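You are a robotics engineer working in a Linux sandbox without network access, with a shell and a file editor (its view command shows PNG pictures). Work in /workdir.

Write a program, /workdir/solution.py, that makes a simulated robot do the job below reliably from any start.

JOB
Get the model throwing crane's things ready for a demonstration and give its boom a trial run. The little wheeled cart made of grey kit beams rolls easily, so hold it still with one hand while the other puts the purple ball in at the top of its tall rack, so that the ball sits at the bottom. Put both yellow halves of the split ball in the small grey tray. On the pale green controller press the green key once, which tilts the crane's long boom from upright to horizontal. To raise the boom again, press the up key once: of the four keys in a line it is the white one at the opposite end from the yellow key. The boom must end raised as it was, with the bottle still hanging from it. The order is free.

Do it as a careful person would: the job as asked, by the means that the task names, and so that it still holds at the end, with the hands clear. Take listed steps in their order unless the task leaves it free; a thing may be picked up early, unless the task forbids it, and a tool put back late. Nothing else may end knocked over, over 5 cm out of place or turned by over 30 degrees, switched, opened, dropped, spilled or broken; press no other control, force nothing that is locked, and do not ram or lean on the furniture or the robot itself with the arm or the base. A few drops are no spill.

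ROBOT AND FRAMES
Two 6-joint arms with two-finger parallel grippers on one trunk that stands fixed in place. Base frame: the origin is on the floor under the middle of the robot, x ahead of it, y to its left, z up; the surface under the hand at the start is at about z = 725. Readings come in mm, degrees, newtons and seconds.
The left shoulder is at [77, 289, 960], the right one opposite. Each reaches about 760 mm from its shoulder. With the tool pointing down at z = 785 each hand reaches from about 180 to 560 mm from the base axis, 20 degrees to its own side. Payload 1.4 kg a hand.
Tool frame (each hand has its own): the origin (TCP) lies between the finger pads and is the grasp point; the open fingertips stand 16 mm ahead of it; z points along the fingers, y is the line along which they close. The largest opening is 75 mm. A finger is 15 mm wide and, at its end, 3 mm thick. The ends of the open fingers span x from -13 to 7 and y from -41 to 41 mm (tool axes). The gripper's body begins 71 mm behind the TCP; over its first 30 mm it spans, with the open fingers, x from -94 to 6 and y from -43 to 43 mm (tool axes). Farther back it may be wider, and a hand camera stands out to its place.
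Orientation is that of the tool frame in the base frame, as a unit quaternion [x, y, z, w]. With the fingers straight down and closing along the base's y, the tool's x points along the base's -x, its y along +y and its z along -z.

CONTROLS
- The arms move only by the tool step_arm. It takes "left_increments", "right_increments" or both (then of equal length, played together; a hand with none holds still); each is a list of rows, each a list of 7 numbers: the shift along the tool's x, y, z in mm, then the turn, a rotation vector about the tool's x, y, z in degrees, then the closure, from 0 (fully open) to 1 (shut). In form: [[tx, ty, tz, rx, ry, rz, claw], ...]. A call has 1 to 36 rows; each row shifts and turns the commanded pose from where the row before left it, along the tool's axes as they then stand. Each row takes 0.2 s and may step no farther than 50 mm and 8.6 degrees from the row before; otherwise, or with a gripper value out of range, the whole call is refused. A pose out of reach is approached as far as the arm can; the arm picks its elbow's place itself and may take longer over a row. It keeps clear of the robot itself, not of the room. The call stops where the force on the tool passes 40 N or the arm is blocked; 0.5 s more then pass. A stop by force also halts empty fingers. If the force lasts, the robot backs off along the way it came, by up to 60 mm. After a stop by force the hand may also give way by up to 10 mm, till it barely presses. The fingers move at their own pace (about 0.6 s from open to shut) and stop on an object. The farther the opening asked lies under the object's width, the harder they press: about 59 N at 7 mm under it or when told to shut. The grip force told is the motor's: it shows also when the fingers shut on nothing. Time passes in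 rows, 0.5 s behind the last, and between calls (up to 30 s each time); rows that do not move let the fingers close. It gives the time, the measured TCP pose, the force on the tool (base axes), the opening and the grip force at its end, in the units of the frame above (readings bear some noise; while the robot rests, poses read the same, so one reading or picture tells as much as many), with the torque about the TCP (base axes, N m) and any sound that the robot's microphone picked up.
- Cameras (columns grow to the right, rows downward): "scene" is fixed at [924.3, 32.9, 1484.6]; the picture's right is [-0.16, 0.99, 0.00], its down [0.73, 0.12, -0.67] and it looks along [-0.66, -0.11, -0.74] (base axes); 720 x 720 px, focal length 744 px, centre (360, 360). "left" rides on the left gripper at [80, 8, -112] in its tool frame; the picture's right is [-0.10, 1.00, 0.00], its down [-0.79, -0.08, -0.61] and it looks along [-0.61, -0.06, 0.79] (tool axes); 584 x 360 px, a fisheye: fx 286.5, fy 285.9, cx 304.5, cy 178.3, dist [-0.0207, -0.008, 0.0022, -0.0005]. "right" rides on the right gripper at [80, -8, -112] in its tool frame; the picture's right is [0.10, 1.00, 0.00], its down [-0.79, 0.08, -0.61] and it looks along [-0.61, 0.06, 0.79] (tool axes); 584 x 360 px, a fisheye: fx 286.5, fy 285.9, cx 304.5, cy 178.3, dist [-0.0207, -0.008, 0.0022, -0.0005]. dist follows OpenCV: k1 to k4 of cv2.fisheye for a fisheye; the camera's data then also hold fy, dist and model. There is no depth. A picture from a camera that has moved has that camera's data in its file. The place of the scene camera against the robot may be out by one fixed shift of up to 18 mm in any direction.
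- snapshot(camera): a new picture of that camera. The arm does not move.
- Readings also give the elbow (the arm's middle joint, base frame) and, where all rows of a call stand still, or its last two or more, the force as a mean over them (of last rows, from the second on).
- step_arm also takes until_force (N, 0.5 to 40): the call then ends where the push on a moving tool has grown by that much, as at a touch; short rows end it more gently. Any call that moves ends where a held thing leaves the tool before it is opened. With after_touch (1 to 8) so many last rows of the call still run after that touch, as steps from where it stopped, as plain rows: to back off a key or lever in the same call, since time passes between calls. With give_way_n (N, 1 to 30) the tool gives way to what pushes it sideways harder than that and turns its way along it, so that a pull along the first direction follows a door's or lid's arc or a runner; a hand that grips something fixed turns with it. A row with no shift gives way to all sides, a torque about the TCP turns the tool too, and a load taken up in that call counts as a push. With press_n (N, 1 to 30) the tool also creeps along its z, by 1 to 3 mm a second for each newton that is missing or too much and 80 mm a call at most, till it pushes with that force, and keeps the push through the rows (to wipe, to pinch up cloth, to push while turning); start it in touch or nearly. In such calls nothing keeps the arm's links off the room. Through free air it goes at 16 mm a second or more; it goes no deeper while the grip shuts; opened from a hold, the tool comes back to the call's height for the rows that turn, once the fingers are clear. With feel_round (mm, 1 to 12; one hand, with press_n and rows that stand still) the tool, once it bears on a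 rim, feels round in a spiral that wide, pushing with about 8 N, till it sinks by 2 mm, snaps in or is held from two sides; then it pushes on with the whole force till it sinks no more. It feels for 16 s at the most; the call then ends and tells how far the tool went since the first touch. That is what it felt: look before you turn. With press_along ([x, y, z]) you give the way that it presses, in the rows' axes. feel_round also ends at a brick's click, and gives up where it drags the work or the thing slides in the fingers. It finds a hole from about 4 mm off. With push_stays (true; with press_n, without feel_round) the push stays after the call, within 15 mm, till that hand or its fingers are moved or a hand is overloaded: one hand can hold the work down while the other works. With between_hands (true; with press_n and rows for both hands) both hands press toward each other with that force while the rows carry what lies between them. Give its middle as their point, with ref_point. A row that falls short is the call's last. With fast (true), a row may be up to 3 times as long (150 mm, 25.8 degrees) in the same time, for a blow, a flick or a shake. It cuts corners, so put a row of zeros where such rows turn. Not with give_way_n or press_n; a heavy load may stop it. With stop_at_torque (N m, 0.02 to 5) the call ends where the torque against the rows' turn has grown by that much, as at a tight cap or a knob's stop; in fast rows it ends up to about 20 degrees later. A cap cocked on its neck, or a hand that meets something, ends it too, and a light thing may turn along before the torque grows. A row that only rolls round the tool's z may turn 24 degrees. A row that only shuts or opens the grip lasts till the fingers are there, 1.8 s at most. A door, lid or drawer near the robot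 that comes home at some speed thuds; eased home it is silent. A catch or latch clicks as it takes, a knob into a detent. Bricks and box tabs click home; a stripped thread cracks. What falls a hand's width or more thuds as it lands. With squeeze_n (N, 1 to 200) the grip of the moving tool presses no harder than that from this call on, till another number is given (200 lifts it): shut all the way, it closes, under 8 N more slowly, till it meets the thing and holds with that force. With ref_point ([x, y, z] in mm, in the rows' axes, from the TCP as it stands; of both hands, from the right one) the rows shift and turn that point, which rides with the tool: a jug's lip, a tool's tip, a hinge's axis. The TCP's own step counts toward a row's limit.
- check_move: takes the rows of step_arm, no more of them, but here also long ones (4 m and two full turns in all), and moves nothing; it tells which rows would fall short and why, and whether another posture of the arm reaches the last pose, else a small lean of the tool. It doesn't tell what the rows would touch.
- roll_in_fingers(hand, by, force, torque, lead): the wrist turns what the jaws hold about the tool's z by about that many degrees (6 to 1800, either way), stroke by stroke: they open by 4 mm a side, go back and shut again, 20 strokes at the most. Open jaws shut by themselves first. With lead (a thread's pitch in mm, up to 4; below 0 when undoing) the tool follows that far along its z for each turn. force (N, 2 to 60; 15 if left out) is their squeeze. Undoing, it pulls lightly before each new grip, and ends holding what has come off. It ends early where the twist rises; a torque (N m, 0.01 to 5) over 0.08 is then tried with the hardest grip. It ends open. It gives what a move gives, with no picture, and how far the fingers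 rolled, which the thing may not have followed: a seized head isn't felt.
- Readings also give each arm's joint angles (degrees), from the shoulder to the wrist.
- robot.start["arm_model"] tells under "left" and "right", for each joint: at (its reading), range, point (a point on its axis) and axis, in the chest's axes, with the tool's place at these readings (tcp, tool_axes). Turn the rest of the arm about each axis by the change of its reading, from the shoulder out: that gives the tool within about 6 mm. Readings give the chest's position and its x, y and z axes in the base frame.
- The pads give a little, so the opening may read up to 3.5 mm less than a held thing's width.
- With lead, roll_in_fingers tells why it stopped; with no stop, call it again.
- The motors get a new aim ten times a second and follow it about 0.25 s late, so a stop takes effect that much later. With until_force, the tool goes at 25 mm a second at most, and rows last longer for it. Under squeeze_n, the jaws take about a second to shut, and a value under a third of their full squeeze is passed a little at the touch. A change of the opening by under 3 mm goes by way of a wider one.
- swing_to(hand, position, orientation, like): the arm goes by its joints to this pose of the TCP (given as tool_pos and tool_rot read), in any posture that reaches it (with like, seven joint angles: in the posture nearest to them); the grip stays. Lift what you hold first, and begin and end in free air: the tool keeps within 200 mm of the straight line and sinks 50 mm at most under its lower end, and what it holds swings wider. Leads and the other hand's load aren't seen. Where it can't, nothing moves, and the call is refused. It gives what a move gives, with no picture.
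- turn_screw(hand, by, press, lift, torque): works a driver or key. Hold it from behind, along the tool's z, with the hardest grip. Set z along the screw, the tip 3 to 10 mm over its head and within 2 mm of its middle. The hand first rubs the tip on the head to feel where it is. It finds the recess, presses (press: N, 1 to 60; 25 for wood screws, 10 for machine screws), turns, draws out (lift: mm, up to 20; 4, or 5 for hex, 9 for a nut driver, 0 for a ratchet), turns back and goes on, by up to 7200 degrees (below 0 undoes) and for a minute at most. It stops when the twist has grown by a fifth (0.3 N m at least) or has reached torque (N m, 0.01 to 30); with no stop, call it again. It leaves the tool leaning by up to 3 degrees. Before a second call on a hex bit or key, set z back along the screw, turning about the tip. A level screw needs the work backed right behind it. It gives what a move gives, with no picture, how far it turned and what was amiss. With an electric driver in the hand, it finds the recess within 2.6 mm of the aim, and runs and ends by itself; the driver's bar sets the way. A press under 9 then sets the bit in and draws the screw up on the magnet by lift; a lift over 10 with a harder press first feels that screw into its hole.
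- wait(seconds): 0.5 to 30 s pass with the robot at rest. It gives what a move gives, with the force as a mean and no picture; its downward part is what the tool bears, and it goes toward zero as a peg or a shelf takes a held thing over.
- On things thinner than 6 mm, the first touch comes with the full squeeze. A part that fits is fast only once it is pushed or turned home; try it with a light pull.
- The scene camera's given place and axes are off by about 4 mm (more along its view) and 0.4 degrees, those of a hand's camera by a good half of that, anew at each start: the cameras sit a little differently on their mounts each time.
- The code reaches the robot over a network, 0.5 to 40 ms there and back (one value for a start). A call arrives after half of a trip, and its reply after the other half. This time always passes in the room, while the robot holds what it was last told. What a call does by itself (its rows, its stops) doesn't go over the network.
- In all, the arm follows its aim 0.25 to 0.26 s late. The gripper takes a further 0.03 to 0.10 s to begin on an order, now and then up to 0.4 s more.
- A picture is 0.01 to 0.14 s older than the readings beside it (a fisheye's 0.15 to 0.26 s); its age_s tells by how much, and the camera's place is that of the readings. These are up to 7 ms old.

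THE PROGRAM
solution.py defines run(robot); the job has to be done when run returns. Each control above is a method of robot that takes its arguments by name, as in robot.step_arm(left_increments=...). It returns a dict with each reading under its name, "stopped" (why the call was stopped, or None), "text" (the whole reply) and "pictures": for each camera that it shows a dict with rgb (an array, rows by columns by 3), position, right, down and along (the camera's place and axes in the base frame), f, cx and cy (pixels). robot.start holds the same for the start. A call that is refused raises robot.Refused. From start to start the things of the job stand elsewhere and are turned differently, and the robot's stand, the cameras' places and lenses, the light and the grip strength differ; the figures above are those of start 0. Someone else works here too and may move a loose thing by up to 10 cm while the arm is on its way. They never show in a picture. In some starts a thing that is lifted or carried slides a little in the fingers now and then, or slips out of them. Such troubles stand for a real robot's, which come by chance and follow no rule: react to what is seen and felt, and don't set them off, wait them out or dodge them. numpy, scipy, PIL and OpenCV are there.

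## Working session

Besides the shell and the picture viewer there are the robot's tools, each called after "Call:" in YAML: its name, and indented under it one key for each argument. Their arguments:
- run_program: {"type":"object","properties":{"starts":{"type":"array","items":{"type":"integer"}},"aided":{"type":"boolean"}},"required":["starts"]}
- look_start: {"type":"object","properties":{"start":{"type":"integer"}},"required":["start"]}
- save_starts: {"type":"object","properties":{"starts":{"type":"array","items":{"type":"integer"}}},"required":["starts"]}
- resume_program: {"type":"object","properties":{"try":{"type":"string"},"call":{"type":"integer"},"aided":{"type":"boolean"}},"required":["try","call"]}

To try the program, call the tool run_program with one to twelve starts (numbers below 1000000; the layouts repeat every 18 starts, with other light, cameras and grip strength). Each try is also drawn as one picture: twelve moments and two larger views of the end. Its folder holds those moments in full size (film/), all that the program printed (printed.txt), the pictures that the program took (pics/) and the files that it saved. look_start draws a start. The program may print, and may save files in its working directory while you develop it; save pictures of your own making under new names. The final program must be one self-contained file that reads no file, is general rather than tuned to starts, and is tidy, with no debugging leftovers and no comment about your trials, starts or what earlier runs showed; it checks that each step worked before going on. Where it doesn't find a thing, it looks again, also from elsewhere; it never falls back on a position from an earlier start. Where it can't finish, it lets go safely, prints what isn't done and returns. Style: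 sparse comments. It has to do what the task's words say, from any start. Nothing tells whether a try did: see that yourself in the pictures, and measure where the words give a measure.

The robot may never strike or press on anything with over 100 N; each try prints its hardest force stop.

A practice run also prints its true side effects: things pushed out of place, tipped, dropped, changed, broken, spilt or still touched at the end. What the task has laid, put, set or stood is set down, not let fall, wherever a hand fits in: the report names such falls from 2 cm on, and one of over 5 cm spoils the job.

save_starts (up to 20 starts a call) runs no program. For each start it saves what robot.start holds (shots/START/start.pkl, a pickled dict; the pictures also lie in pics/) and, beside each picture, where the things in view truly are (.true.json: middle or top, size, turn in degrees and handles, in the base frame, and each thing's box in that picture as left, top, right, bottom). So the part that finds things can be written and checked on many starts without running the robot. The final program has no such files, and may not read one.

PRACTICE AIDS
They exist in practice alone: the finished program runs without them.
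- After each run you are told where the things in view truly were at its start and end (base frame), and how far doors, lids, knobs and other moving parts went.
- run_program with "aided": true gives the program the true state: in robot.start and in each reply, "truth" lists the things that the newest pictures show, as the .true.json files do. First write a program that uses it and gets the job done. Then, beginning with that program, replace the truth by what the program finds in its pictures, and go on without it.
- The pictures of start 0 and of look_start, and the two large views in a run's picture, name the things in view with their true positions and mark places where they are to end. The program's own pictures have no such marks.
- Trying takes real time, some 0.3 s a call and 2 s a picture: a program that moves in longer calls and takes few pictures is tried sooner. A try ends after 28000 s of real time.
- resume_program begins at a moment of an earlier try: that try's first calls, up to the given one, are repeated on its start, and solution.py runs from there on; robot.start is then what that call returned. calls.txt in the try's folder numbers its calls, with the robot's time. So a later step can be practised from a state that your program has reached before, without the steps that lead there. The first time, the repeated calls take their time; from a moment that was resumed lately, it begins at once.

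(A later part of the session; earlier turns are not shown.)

View /workdir/dev/m0.png

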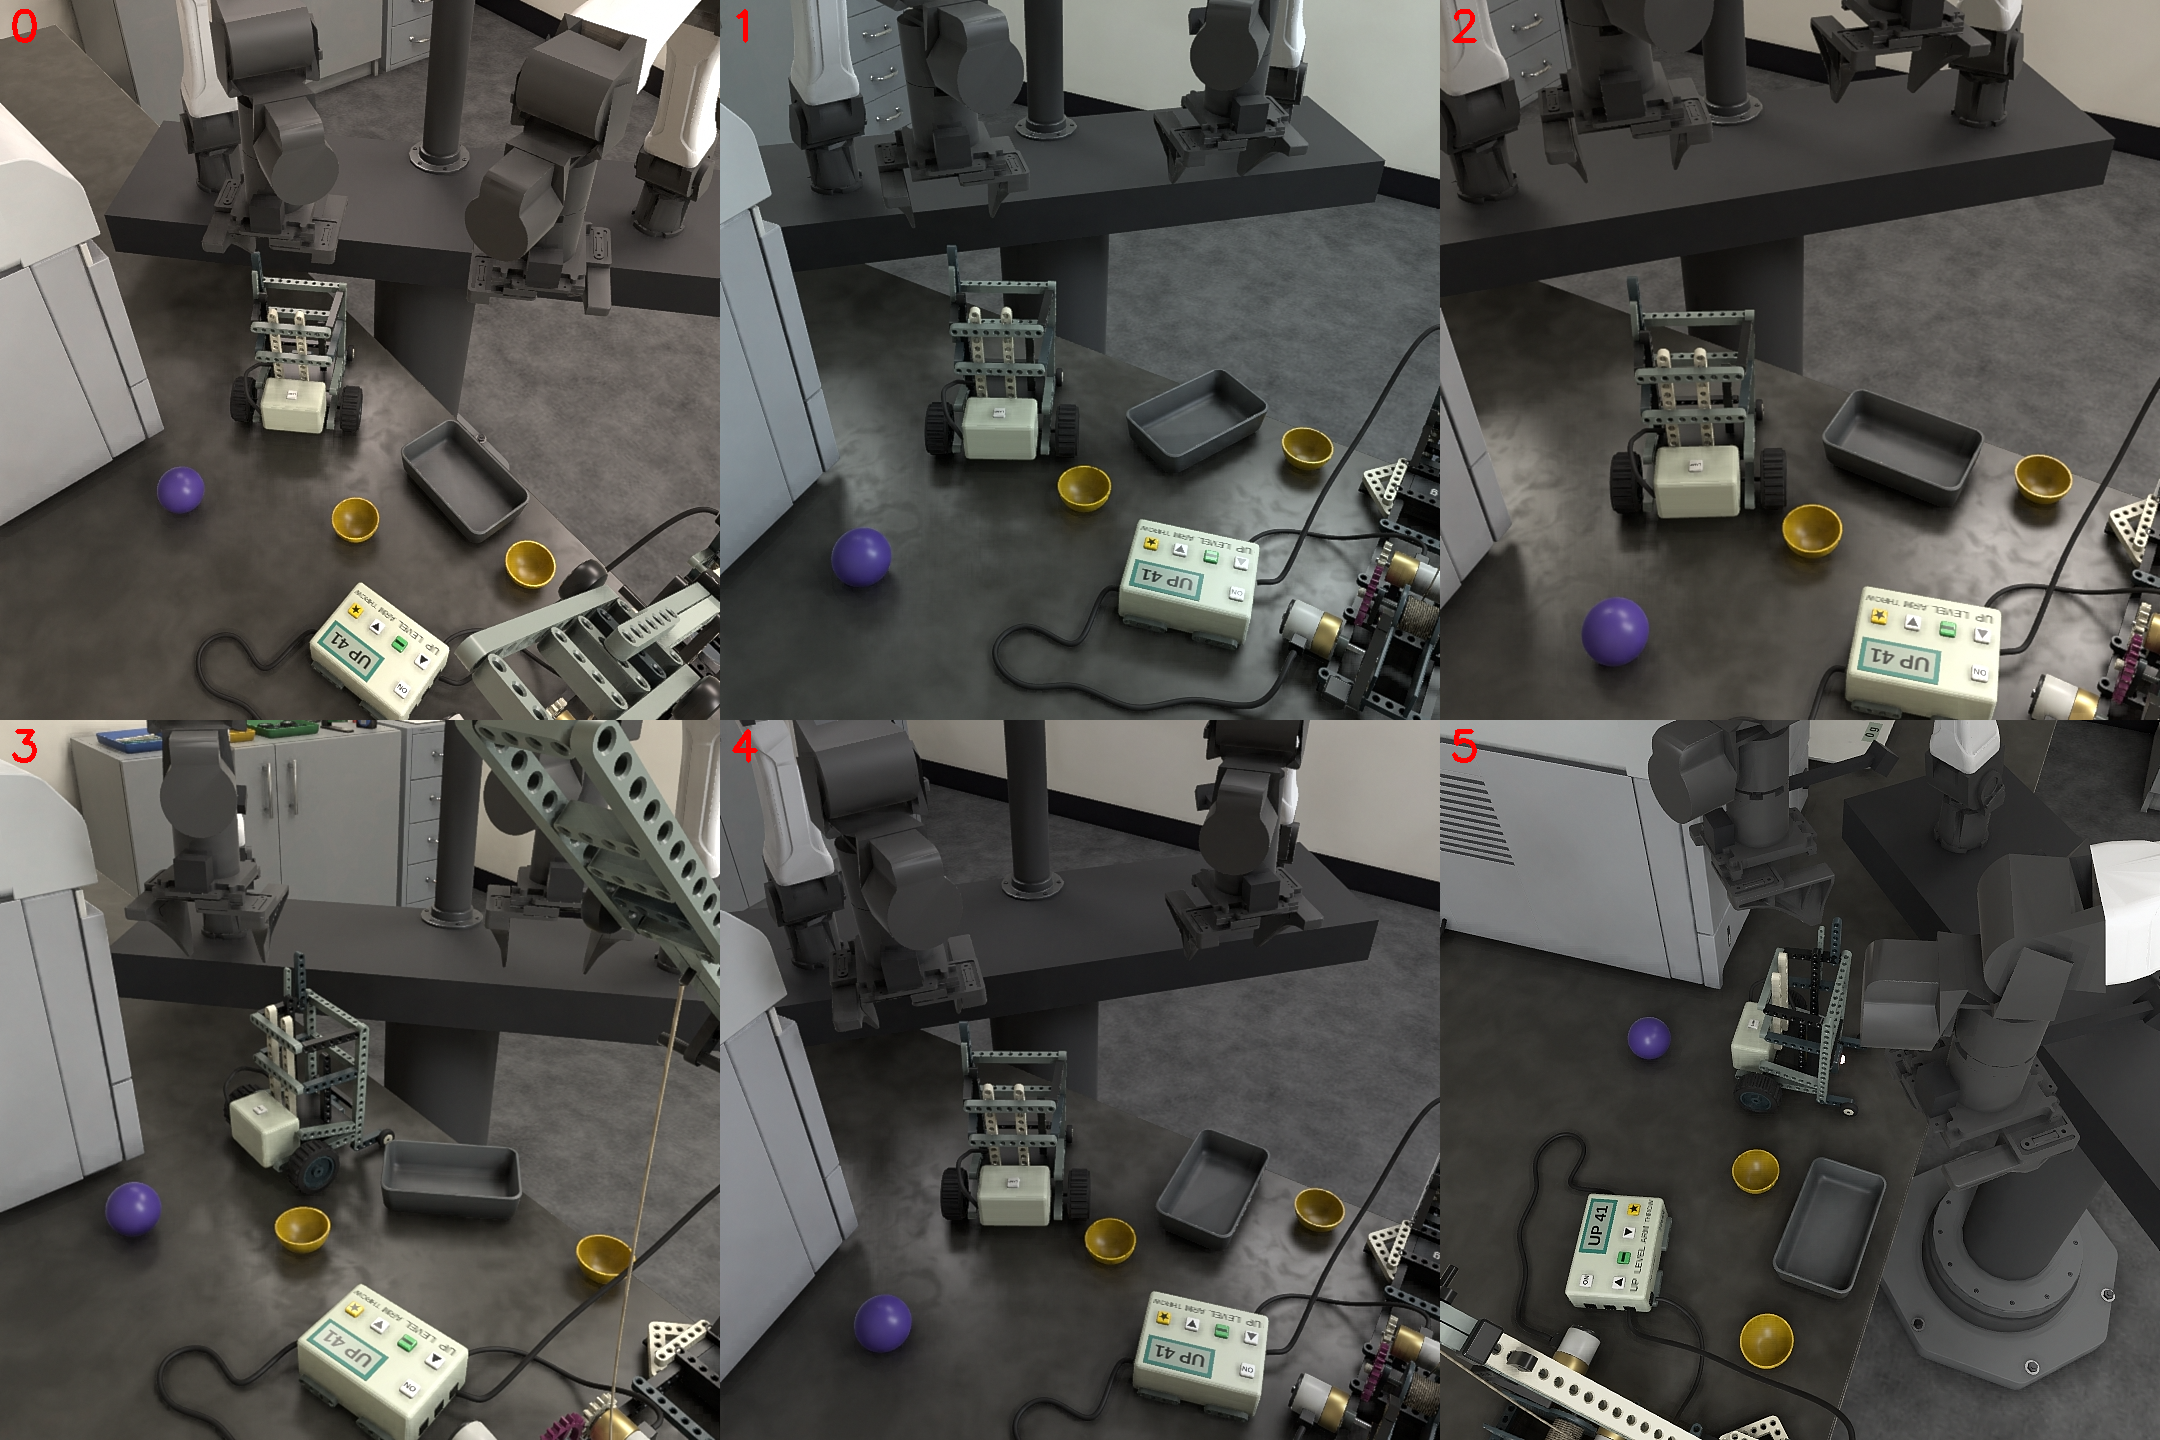

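View /workdir/dev/m1.png

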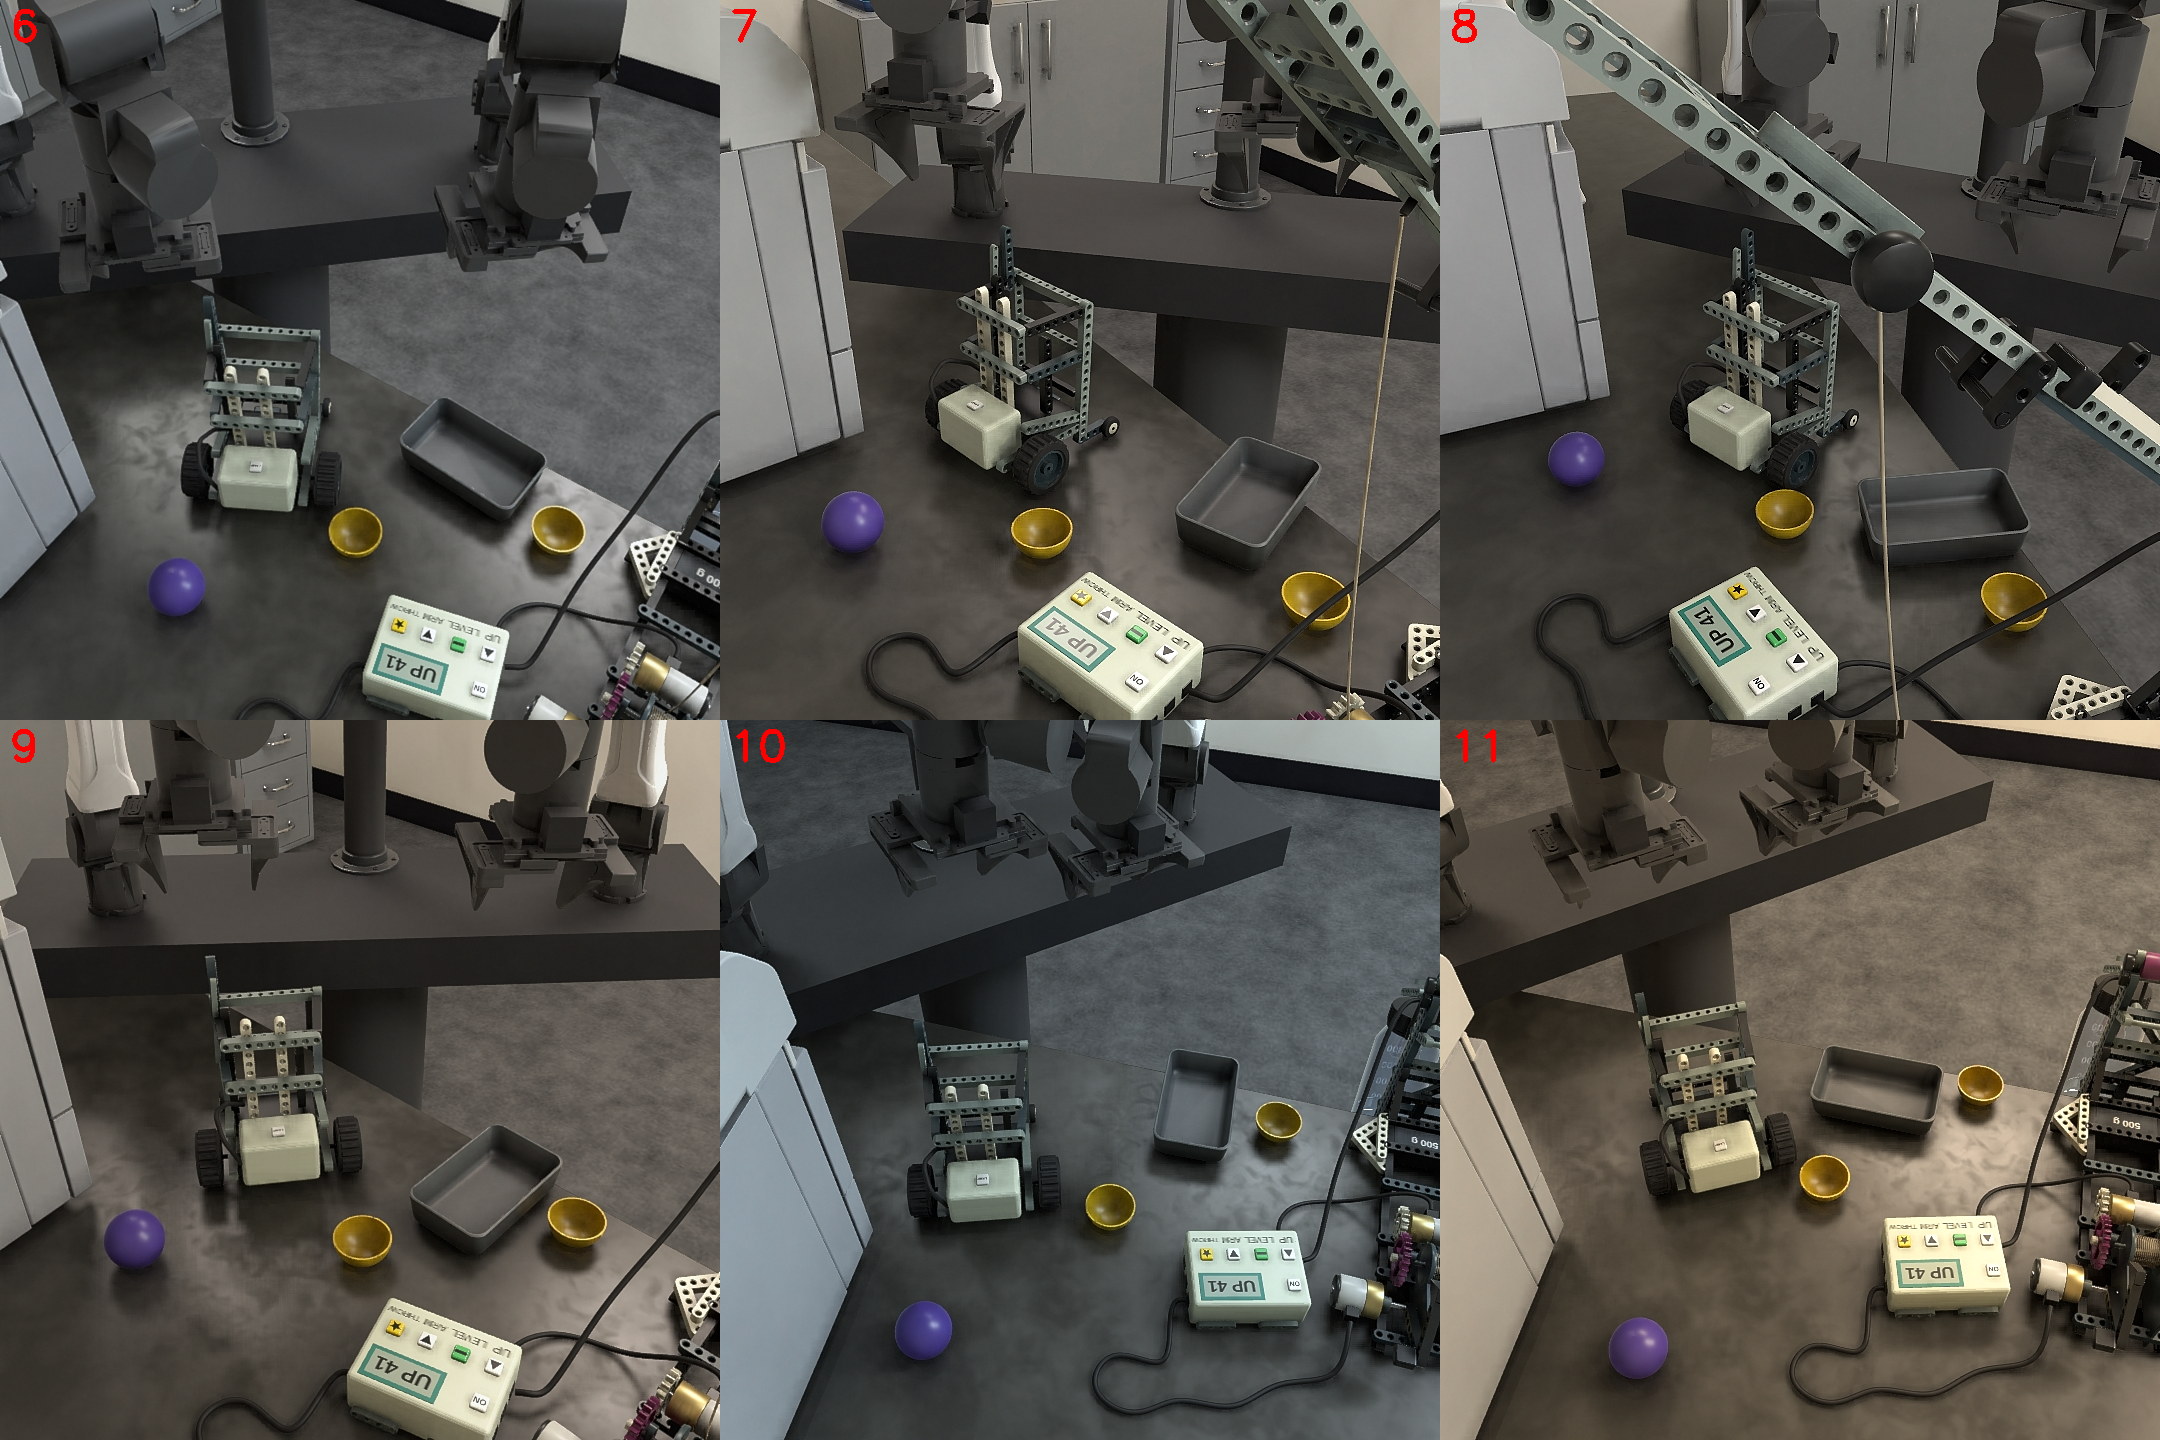

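View /workdir/dev/m2.png

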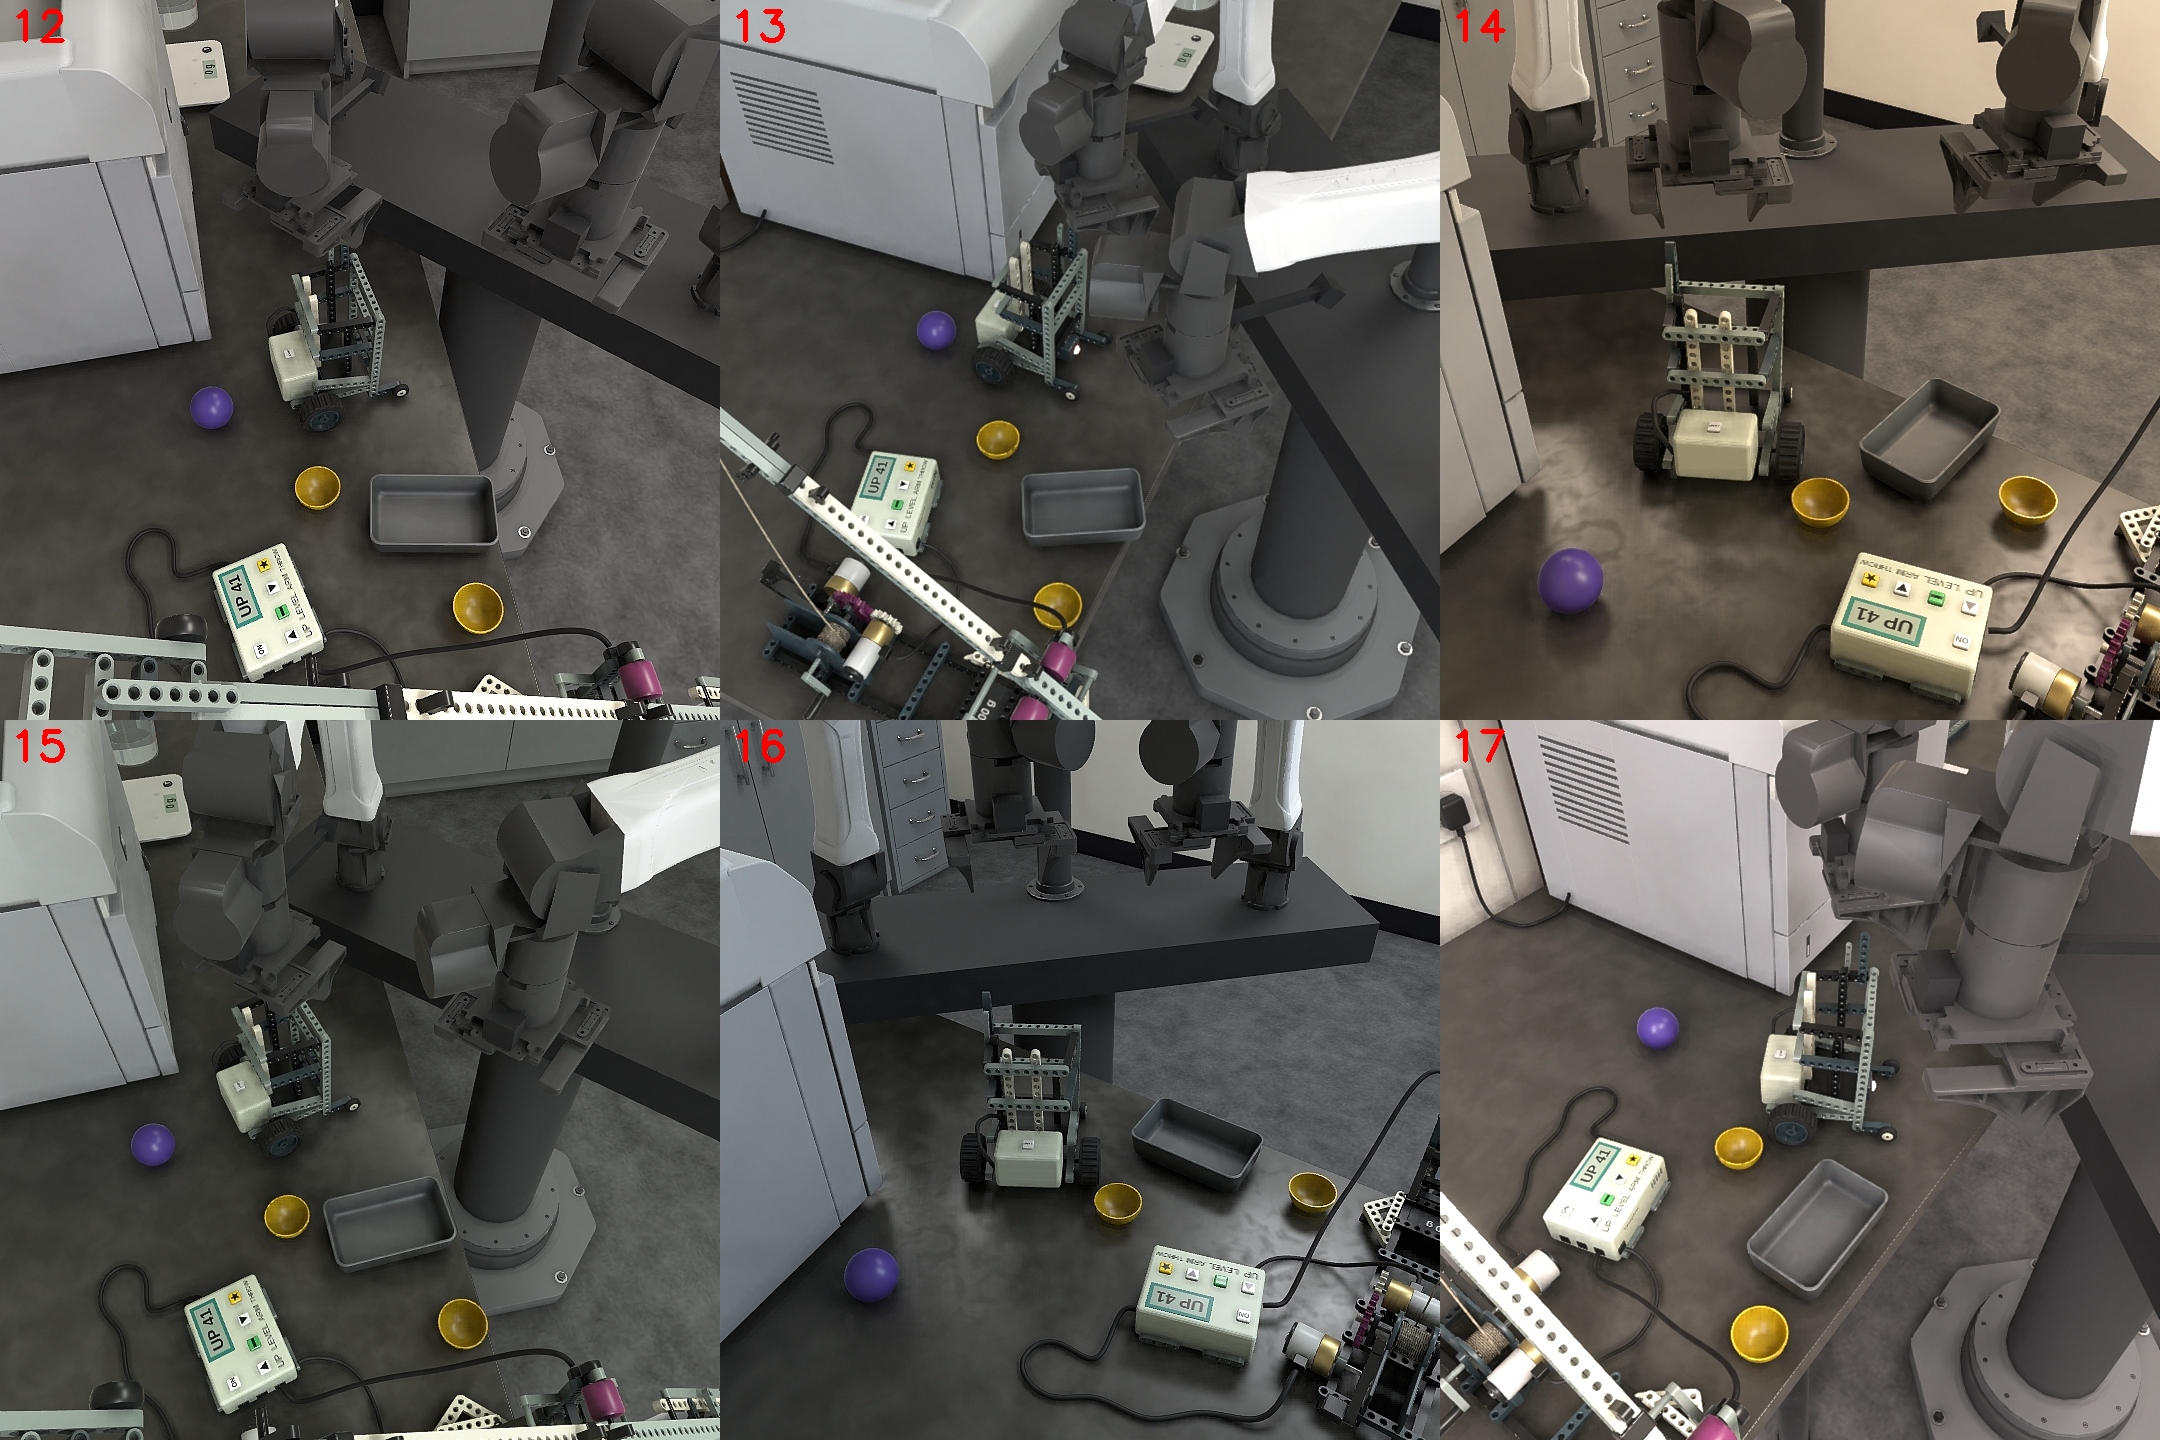

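```bash
cd /workdir; cat > dev/common.py <<'E'
import pickle, json, numpy as np, glob, os
def load(i): return pickle.load(open(f'/workdir/shots/{i}/start.pkl','rb'))
def truth(i):
    T={}
    for c in ('scene','left','right'):
        for t in json.load(open(f'/workdir/shots/{i}/pics/000_{c}.true.json'))['things']:
            l=T.setdefault(t['name'],[])
            key=t.get('centre',t.get('top'))
            if not any(u.get('centre',u.get('top'))==key for u in l): l.append(t)
    return T
E
python3 -c "
import sys; sys.path.insert(0,'dev')
from common import *
names=set()
for i in range(18):
    T=truth(i); s=load(i); names|=set(T)
    f=lambda n:[(tuple(int(x) for x in t.get('centre',t.get('top'))),t.get('yaw')) for t in T.get(n,[])]
    print(i,'cart',f('ball cart'),'rack',f('cart ball rack'),'ball',f('plastic ball'),'halves',f('half of a split ball'),'tray',f('scrap tray'),'lv',f('level key'),'up',f('up key'))
    print('    cam',s['pictures']['scene']['position'],s['pictures']['scene']['f'],'L',s['left_tool_pos'],'R',s['right_tool_pos'],s['chest position'], s['pictures']['left']['f'])
print(names)
for i in range(18):
    T=truth(i)
    for n in T:
        if n not in truth(0): print(i,T[n])
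    print(i,T.get('angle sensor cable',[{}])[0].get('corners'))
"
```

```text
0 cart [((323, -133, 834), -87.0)] rack [((315, -140, 770), -87.0)] ball [((499, -235, 751), -77.0)] halves [((525, 155, 738), -55.0), ((502, -35, 738), -135.0)] tray [((431, 78, 742), -135.0)] lv [((640, 30, 770), None)] up [((652, 52, 770), None)]
    cam [ 924.3   32.9 1484.6] 744.3 L [316.4, 110.0, 962.0] R [301.7, -142.3, 961.5] [0.0, -0.0, 959.9] 286.5
1 cart [((424, -144, 834), -105.0)] rack [((414, -147, 770), -105.0)] ball [((589, -303, 751), 25.0)] halves [((550, 150, 738), 45.0), ((551, -88, 738), 39.0)] tray [((483, 53, 742), -69.0)] lv [((675, -6, 770), None)] up [((687, 17, 770), None)]
    cam [1073.1 -223.3 1353. ] 816.1 L [319.0, 96.4, 962.1] R [351.9, -177.1, 961.5] [0.1, 0.2, 959.8] 286.5
2 cart [((424, -144, 834), -105.0)] rack [((414, -147, 770), -105.0)] ball [((590, -250, 751), -118.0)] halves [((542, 152, 738), -117.0), ((537, -71, 738), -135.0)] tray [((467, 42, 742), -135.0)] lv [((675, -6, 770), None)] up [((687, 17, 770), None)]
    cam [1009.4 -211.8 1385.5] 902.6 L [259.4, 80.8, 1020.9] R [289.7, -164.7, 992.5] [-0.0, -0.2, 960.0] 286.5
3 cart [((347, -122, 834), -133.0)] rack [((337, -120, 770), -133.0)] ball [((513, -254, 751), -46.0)] halves [((490, 193, 738), -108.0), ((503, -88, 738), -94.0)] tray [((402, 44, 742), 94.0)] lv [((640, 30, 770), None)] up [((652, 52, 770), None)]
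    cam [1057.8   76.1 1275.9] 807.3 L [307.8, 120.1, 961.2] R [340.6, -198.0, 961.5] [0.1, -0.0, 960.1] 286.5
4 cart [((389, -108, 834), -105.0)] rack [((379, -112, 770), -105.0)] ball [((544, -268, 751), -145.0)] halves [((518, 191, 738), -32.0), ((502, -35, 738), -135.0)] tray [((461, 93, 742), -43.0)] lv [((640, 30, 770), None)] up [((652, 52, 770), None)]
    cam [ 977.7 -173.9 1421.9] 799.0 L [303.8, 139.6, 961.6] R [345.0, -191.0, 961.6] [-0.0, -0.0, 960.2] 286.5
5 cart [((367, -137, 834), -128.0)] rack [((356, -136, 770), -128.0)] ball [((524, -240, 751), 93.0)] halves [((541, 159, 738), -81.0), ((477, -16, 738), 46.0)] tray [((431, 78, 742), -135.0)] lv [((640, 30, 770), None)] up [((652, 52, 770), None)]
    cam [ 619.7  390.6 1522.1] 789.4 L [303.5, 136.3, 961.6] R [344.1, -191.8, 961.5] [0.0, 0.1, 959.9] 286.5
6 cart [((389, -38, 834), -105.0)] rack [] ball [((532, -138, 751), -172.0)] halves [((534, 231, 738), -139.0), ((502, 35, 738), -135.0)] tray [((434, 171, 742), 41.0)] lv [((640, 100, 770), None)] up [((652, 123, 770), None)]
    cam [ 930.7  -35.8 1471.7] 847.8 L [345.1, 189.7, 962.2] R [310.8, -120.6, 962.4] [0.0, 0.0, 960.0] 286.5
7 cart [((341, -168, 834), -122.0)] rack [((330, -169, 770), -122.0)] ball [((519, -266, 751), 3.0)] halves [((515, 120, 738), -113.0), ((488, -107, 738), 11.0)] tray [((404, 61, 742), -21.0)] lv [((604, -6, 770), None)] up [((617, 17, 770), None)]
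    cam [1064.8   67.  1279.1] 911.1 L [267.2, 52.8, 1002.7] R [324.0, -224.5, 1002.2] [-0.0, -0.1, 959.9] 286.5
8 cart [((389, -108, 834), -105.0)] rack [((379, -112, 770), -105.0)] ball [((524, -243, 751), 120.0)] halves [((508, 175, 738), 69.0), ((498, -34, 738), 137.0)] tray [((441, 93, 742), 123.0)] lv [((640, 30, 770), None)] up [((652, 52, 770), None)]
    cam [1011.9  224.3 1285.9] 852.0 L [303.9, 136.6, 961.8] R [312.0, -116.4, 961.9] [-0.1, 0.1, 960.0] 286.5
9 cart [((355, -113, 834), -85.0)] rack [((347, -120, 770), -85.0)] ball [((494, -234, 751), -97.0)] halves [((491, 158, 738), -53.0), ((502, -35, 738), -135.0)] tray [((443, 85, 742), 133.0)] lv [((640, 30, 770), None)] up [((652, 52, 770), None)]
    cam [1019.1  -75.4 1329.8] 875.9 L [312.8, 113.7, 982.9] R [293.9, -158.4, 999.5] [0.2, 0.0, 959.9] 286.5
10 cart [((396, -152, 834), -114.0)] rack [((386, -153, 770), -114.0)] ball [((543, -283, 751), -32.0)] halves [((506, 163, 738), -144.0), ((511, -62, 738), 69.0)] tray [((440, 96, 742), 138.0)] lv [((640, 30, 770), None)] up [((652, 52, 770), None)]
    cam [ 873.3 -305.7 1466.1] 799.8 L [266.1, 64.6, 961.7] R [252.6, -101.1, 1020.0] [-0.1, -0.1, 959.9] 286.5
11 cart [((424, -144, 834), -105.0)] rack [((414, -147, 770), -105.0)] ball [((608, -310, 751), 127.0)] halves [((520, 147, 738), -126.0), ((537, -71, 738), -135.0)] tray [((467, 42, 742), -135.0)] lv [((675, -6, 770), None)] up [((687, 17, 770), None)]
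    cam [ 916.3 -341.2 1477.2] 829.6 L [265.5, 58.0, 962.1] R [291.6, -160.9, 995.0] [-0.1, 0.1, 960.1] 286.5
12 cart [((355, -54, 834), -126.0)] rack [((344, -54, 770), -126.0)] ball [((496, -134, 751), -160.0)] halves [((511, 254, 738), -155.0), ((502, 35, 738), -135.0)] tray [((450, 158, 742), -54.0)] lv [((639, 100, 770), None)] up [((652, 123, 770), None)]
    cam [ 785.9  290.6 1520.4] 742.6 L [277.0, 182.5, 1015.1] R [323.0, -80.3, 962.1] [-0.1, -0.0, 960.0] 286.5
13 cart [((405, -168, 834), -134.0)] rack [((395, -167, 770), -134.0)] ball [((530, -233, 751), 87.0)] halves [((504, 199, 738), 152.0), ((502, -35, 738), -135.0)] tray [((437, 91, 742), 164.0)] lv [((640, 30, 770), None)] up [((652, 52, 770), None)]
    cam [ 649.1  672.3 1745.2] 989.1 L [303.0, 141.7, 961.6] R [301.2, -143.8, 961.2] [-0.1, 0.2, 959.9] 286.5
14 cart [((353, -144, 834), -105.0)] rack [((344, -147, 770), -105.0)] ball [((525, -288, 751), 155.0)] halves [((495, 115, 738), -63.0), ((467, -71, 738), -135.0)] tray [((400, 52, 742), 131.0)] lv [((604, -6, 770), None)] up [((617, 17, 770), None)]
    cam [1023.3 -187.  1343.7] 889.0 L [314.4, 116.4, 961.8] R [301.9, -140.6, 962.0] [-0.0, 0.2, 960.0] 286.5
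15 cart [((362, -216, 834), -118.0)] rack [((352, -217, 770), -118.0)] ball [((518, -301, 751), 158.0)] halves [((498, 123, 738), 9.0), ((502, -106, 738), -135.0)] tray [((445, -4, 742), -42.0)] lv [((640, -41, 770), None)] up [((652, -18, 770), None)]
    cam [ 759.5  178.2 1518.4] 716.6 L [271.8, 38.3, 963.6] R [343.9, -193.0, 961.5] [-0.0, -0.1, 960.0] 286.5
16 cart [((389, -108, 834), -105.0)] rack [((379, -112, 770), -105.0)] ball [((547, -298, 751), 109.0)] halves [((532, 178, 738), 44.0), ((502, -35, 738), -135.0)] tray [((431, 78, 742), -135.0)] lv [((640, 30, 770), None)] up [((652, 52, 770), None)]
    cam [1035.6 -186.2 1381.5] 771.8 L [259.9, 86.9, 1016.4] R [248.6, -109.5, 1022.1] [0.0, 0.0, 959.8] 286.5
17 cart [((389, -108, 834), -105.0)] rack [((379, -112, 770), -105.0)] ball [((586, -237, 751), 22.0)] halves [((503, 182, 738), 85.0), ((502, -35, 738), -135.0)] tray [((431, 78, 742), -135.0)] lv [((640, 30, 770), None)] up [((652, 52, 770), None)]
    cam [ 511.3  509.  1431. ] 774.9 L [299.1, 147.3, 1011.6] R [304.2, -134.9, 961.8] [0.1, 0.0, 960.0] 286.5
{'up key', 'ball gate', 'grey scrap tray', 'plastic ball', 'half of a split ball', 'cart front wheel', 'angle sensor cable', 'ball cart', 'cart wheel', 'scrap tray', 'cart ball rack', 'printer front flap', 'cart lamp key', 'level key'}
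0 [[656.0, 83.0, 739.0], [527.0, 295.0, 892.0], [524.0, 289.0, 892.0], [653.0, 71.0, 739.0]]
1 [{'name': 'printer front flap', 'centre': [315.0, -491.0, 935.0], 'handles': [[190.0, -626.0, 1013.0], [431.0, -350.0, 1013.0]], 'moves': 'turns', 'axis': [-0.66, -0.75, 0.0], 'pivot': [307.0, -484.0, 838.0], 'now': -0.0, 'shut_open': [0.0, 88.0], 'box': [28, 205, 101, 400]}]
1 None
2 [{'name': 'printer front flap', 'centre': [315.0, -491.0, 935.0], 'handles': [[190.0, -626.0, 1013.0], [431.0, -350.0, 1013.0]], 'moves': 'turns', 'axis': [-0.66, -0.75, 0.0], 'pivot': [307.0, -484.0, 838.0], 'now': -0.0, 'shut_open': [0.0, 88.0], 'box': [0, 308, 47, 467]}]
2 None
3 [{'name': 'printer front flap', 'centre': [279.0, -456.0, 935.0], 'handles': [[155.0, -590.0, 1013.0], [396.0, -314.0, 1013.0]], 'moves': 'turns', 'axis': [-0.66, -0.75, 0.0], 'pivot': [272.0, -449.0, 838.0], 'now': -0.0, 'shut_open': [0.0, 88.0], 'box': [71, 167, 131, 363]}]
3 None
4 [{'name': 'printer front flap', 'centre': [279.0, -456.0, 935.0], 'handles': [[155.0, -590.0, 1013.0], [396.0, -314.0, 1013.0]], 'moves': 'turns', 'axis': [-0.66, -0.75, 0.0], 'pivot': [272.0, -449.0, 838.0], 'now': -0.0, 'shut_open': [0.0, 88.0], 'box': [45, 286, 119, 458]}]
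4 None
5 [{'name': 'printer front flap', 'centre': [279.0, -456.0, 935.0], 'handles': [[155.0, -590.0, 1013.0], [396.0, -314.0, 1013.0]], 'moves': 'turns', 'axis': [-0.66, -0.75, 0.0], 'pivot': [272.0, -449.0, 838.0], 'now': -0.0, 'shut_open': [0.0, 88.0], 'box': [242, 0, 370, 215]}]
5 None
6 [{'name': 'printer front flap', 'centre': [279.0, -385.0, 935.0], 'handles': [[155.0, -520.0, 1013.0], [396.0, -244.0, 1013.0]], 'moves': 'turns', 'axis': [-0.66, -0.75, 0.0], 'pivot': [272.0, -378.0, 838.0], 'now': -0.0, 'shut_open': [0.0, 88.0], 'box': [0, 294, 72, 455]}]
6 [[656.0, 154.0, 739.0], [527.0, 366.0, 892.0], [524.0, 360.0, 892.0], [653.0, 142.0, 739.0]]
7 [{'name': 'printer front flap', 'centre': [244.0, -491.0, 935.0], 'handles': [[120.0, -626.0, 1013.0], [360.0, -350.0, 1013.0]], 'moves': 'turns', 'axis': [-0.66, -0.75, 0.0], 'pivot': [236.0, -484.0, 838.0], 'now': -0.0, 'shut_open': [0.0, 88.0], 'box': [72, 139, 131, 353]}]
7 None
8 [[656.0, 83.0, 739.0], [527.0, 295.0, 892.0], [524.0, 289.0, 892.0], [653.0, 71.0, 739.0]]
9 [{'name': 'printer front flap', 'centre': [279.0, -456.0, 935.0], 'handles': [[155.0, -590.0, 1013.0], [396.0, -314.0, 1013.0]], 'moves': 'turns', 'axis': [-0.66, -0.75, 0.0], 'pivot': [272.0, -449.0, 838.0], 'now': -0.0, 'shut_open': [0.0, 88.0], 'box': [0, 186, 72, 397]}]
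9 None
10 [{'name': 'printer front flap', 'centre': [280.0, -456.0, 935.0], 'handles': [[155.0, -590.0, 1013.0], [396.0, -314.0, 1013.0]], 'moves': 'turns', 'axis': [-0.66, -0.75, 0.0], 'pivot': [272.0, -449.0, 838.0], 'now': -0.0, 'shut_open': [0.0, 88.0], 'box': [61, 320, 133, 475]}]
10 None
11 [{'name': 'printer front flap', 'centre': [315.0, -491.0, 935.0], 'handles': [[190.0, -626.0, 1013.0], [431.0, -350.0, 1013.0]], 'moves': 'turns', 'axis': [-0.66, -0.75, 0.0], 'pivot': [307.0, -484.0, 838.0], 'now': -0.0, 'shut_open': [0.0, 88.0], 'box': [19, 312, 100, 470]}]
11 None
12 [{'name': 'printer front flap', 'centre': [280.0, -385.0, 935.0], 'handles': [[155.0, -519.0, 1013.0], [396.0, -244.0, 1013.0]], 'moves': 'turns', 'axis': [-0.66, -0.75, 0.0], 'pivot': [272.0, -378.0, 838.0], 'now': -0.0, 'shut_open': [0.0, 88.0], 'box': [144, 0, 199, 292]}]
12 None
13 [{'name': 'printer front flap', 'centre': [280.0, -456.0, 935.0], 'handles': [[155.0, -590.0, 1013.0], [396.0, -314.0, 1013.0]], 'moves': 'turns', 'axis': [-0.66, -0.75, 0.0], 'pivot': [272.0, -449.0, 838.0], 'now': -0.0, 'shut_open': [0.0, 88.0], 'box': [257, 0, 358, 236]}]
13 None
14 [[621.0, 48.0, 739.0], [491.0, 260.0, 892.0], [489.0, 254.0, 892.0], [618.0, 36.0, 739.0]]
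15 [{'name': 'printer front flap', 'centre': [279.0, -527.0, 935.0], 'handles': [[155.0, -661.0, 1013.0], [396.0, -385.0, 1013.0]], 'moves': 'turns', 'axis': [-0.66, -0.75, 0.0], 'pivot': [272.0, -520.0, 838.0], 'now': -0.0, 'shut_open': [0.0, 88.0], 'box': [96, 0, 163, 308]}]
15 None
16 [{'name': 'printer front flap', 'centre': [280.0, -456.0, 935.0], 'handles': [[155.0, -590.0, 1013.0], [396.0, -314.0, 1013.0]], 'moves': 'turns', 'axis': [-0.66, -0.75, 0.0], 'pivot': [272.0, -449.0, 838.0], 'now': -0.0, 'shut_open': [0.0, 88.0], 'box': [85, 239, 147, 411]}]
16 None
17 [{'name': 'printer front flap', 'centre': [280.0, -456.0, 935.0], 'handles': [[155.0, -590.0, 1013.0], [396.0, -314.0, 1013.0]], 'moves': 'turns', 'axis': [-0.66, -0.75, 0.0], 'pivot': [272.0, -449.0, 838.0], 'now': -0.0, 'shut_open': [0.0, 88.0], 'box': [329, 0, 510, 216]}]
17 None
```

```bash
cd /workdir; python3 -c "
import pickle, numpy as np, cv2
from PIL import Image
for cam in ('left','right'):
    ims=[]
    for i in range(0,12):
        s=pickle.load(open(f'shots/{i}/start.pkl','rb'))
        im=s['pictures'][cam]['rgb'].copy()
        cv2.putText(im,str(i),(10,40),0,1.4,(255,0,0),3)
        ims.append(im)
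    Image.fromarray(np.vstack([np.hstack(ims[k:k+3]) for k in range(0,12,3)])).save(f'dev/m{cam}.png')
"
```

```text
(no output)
```

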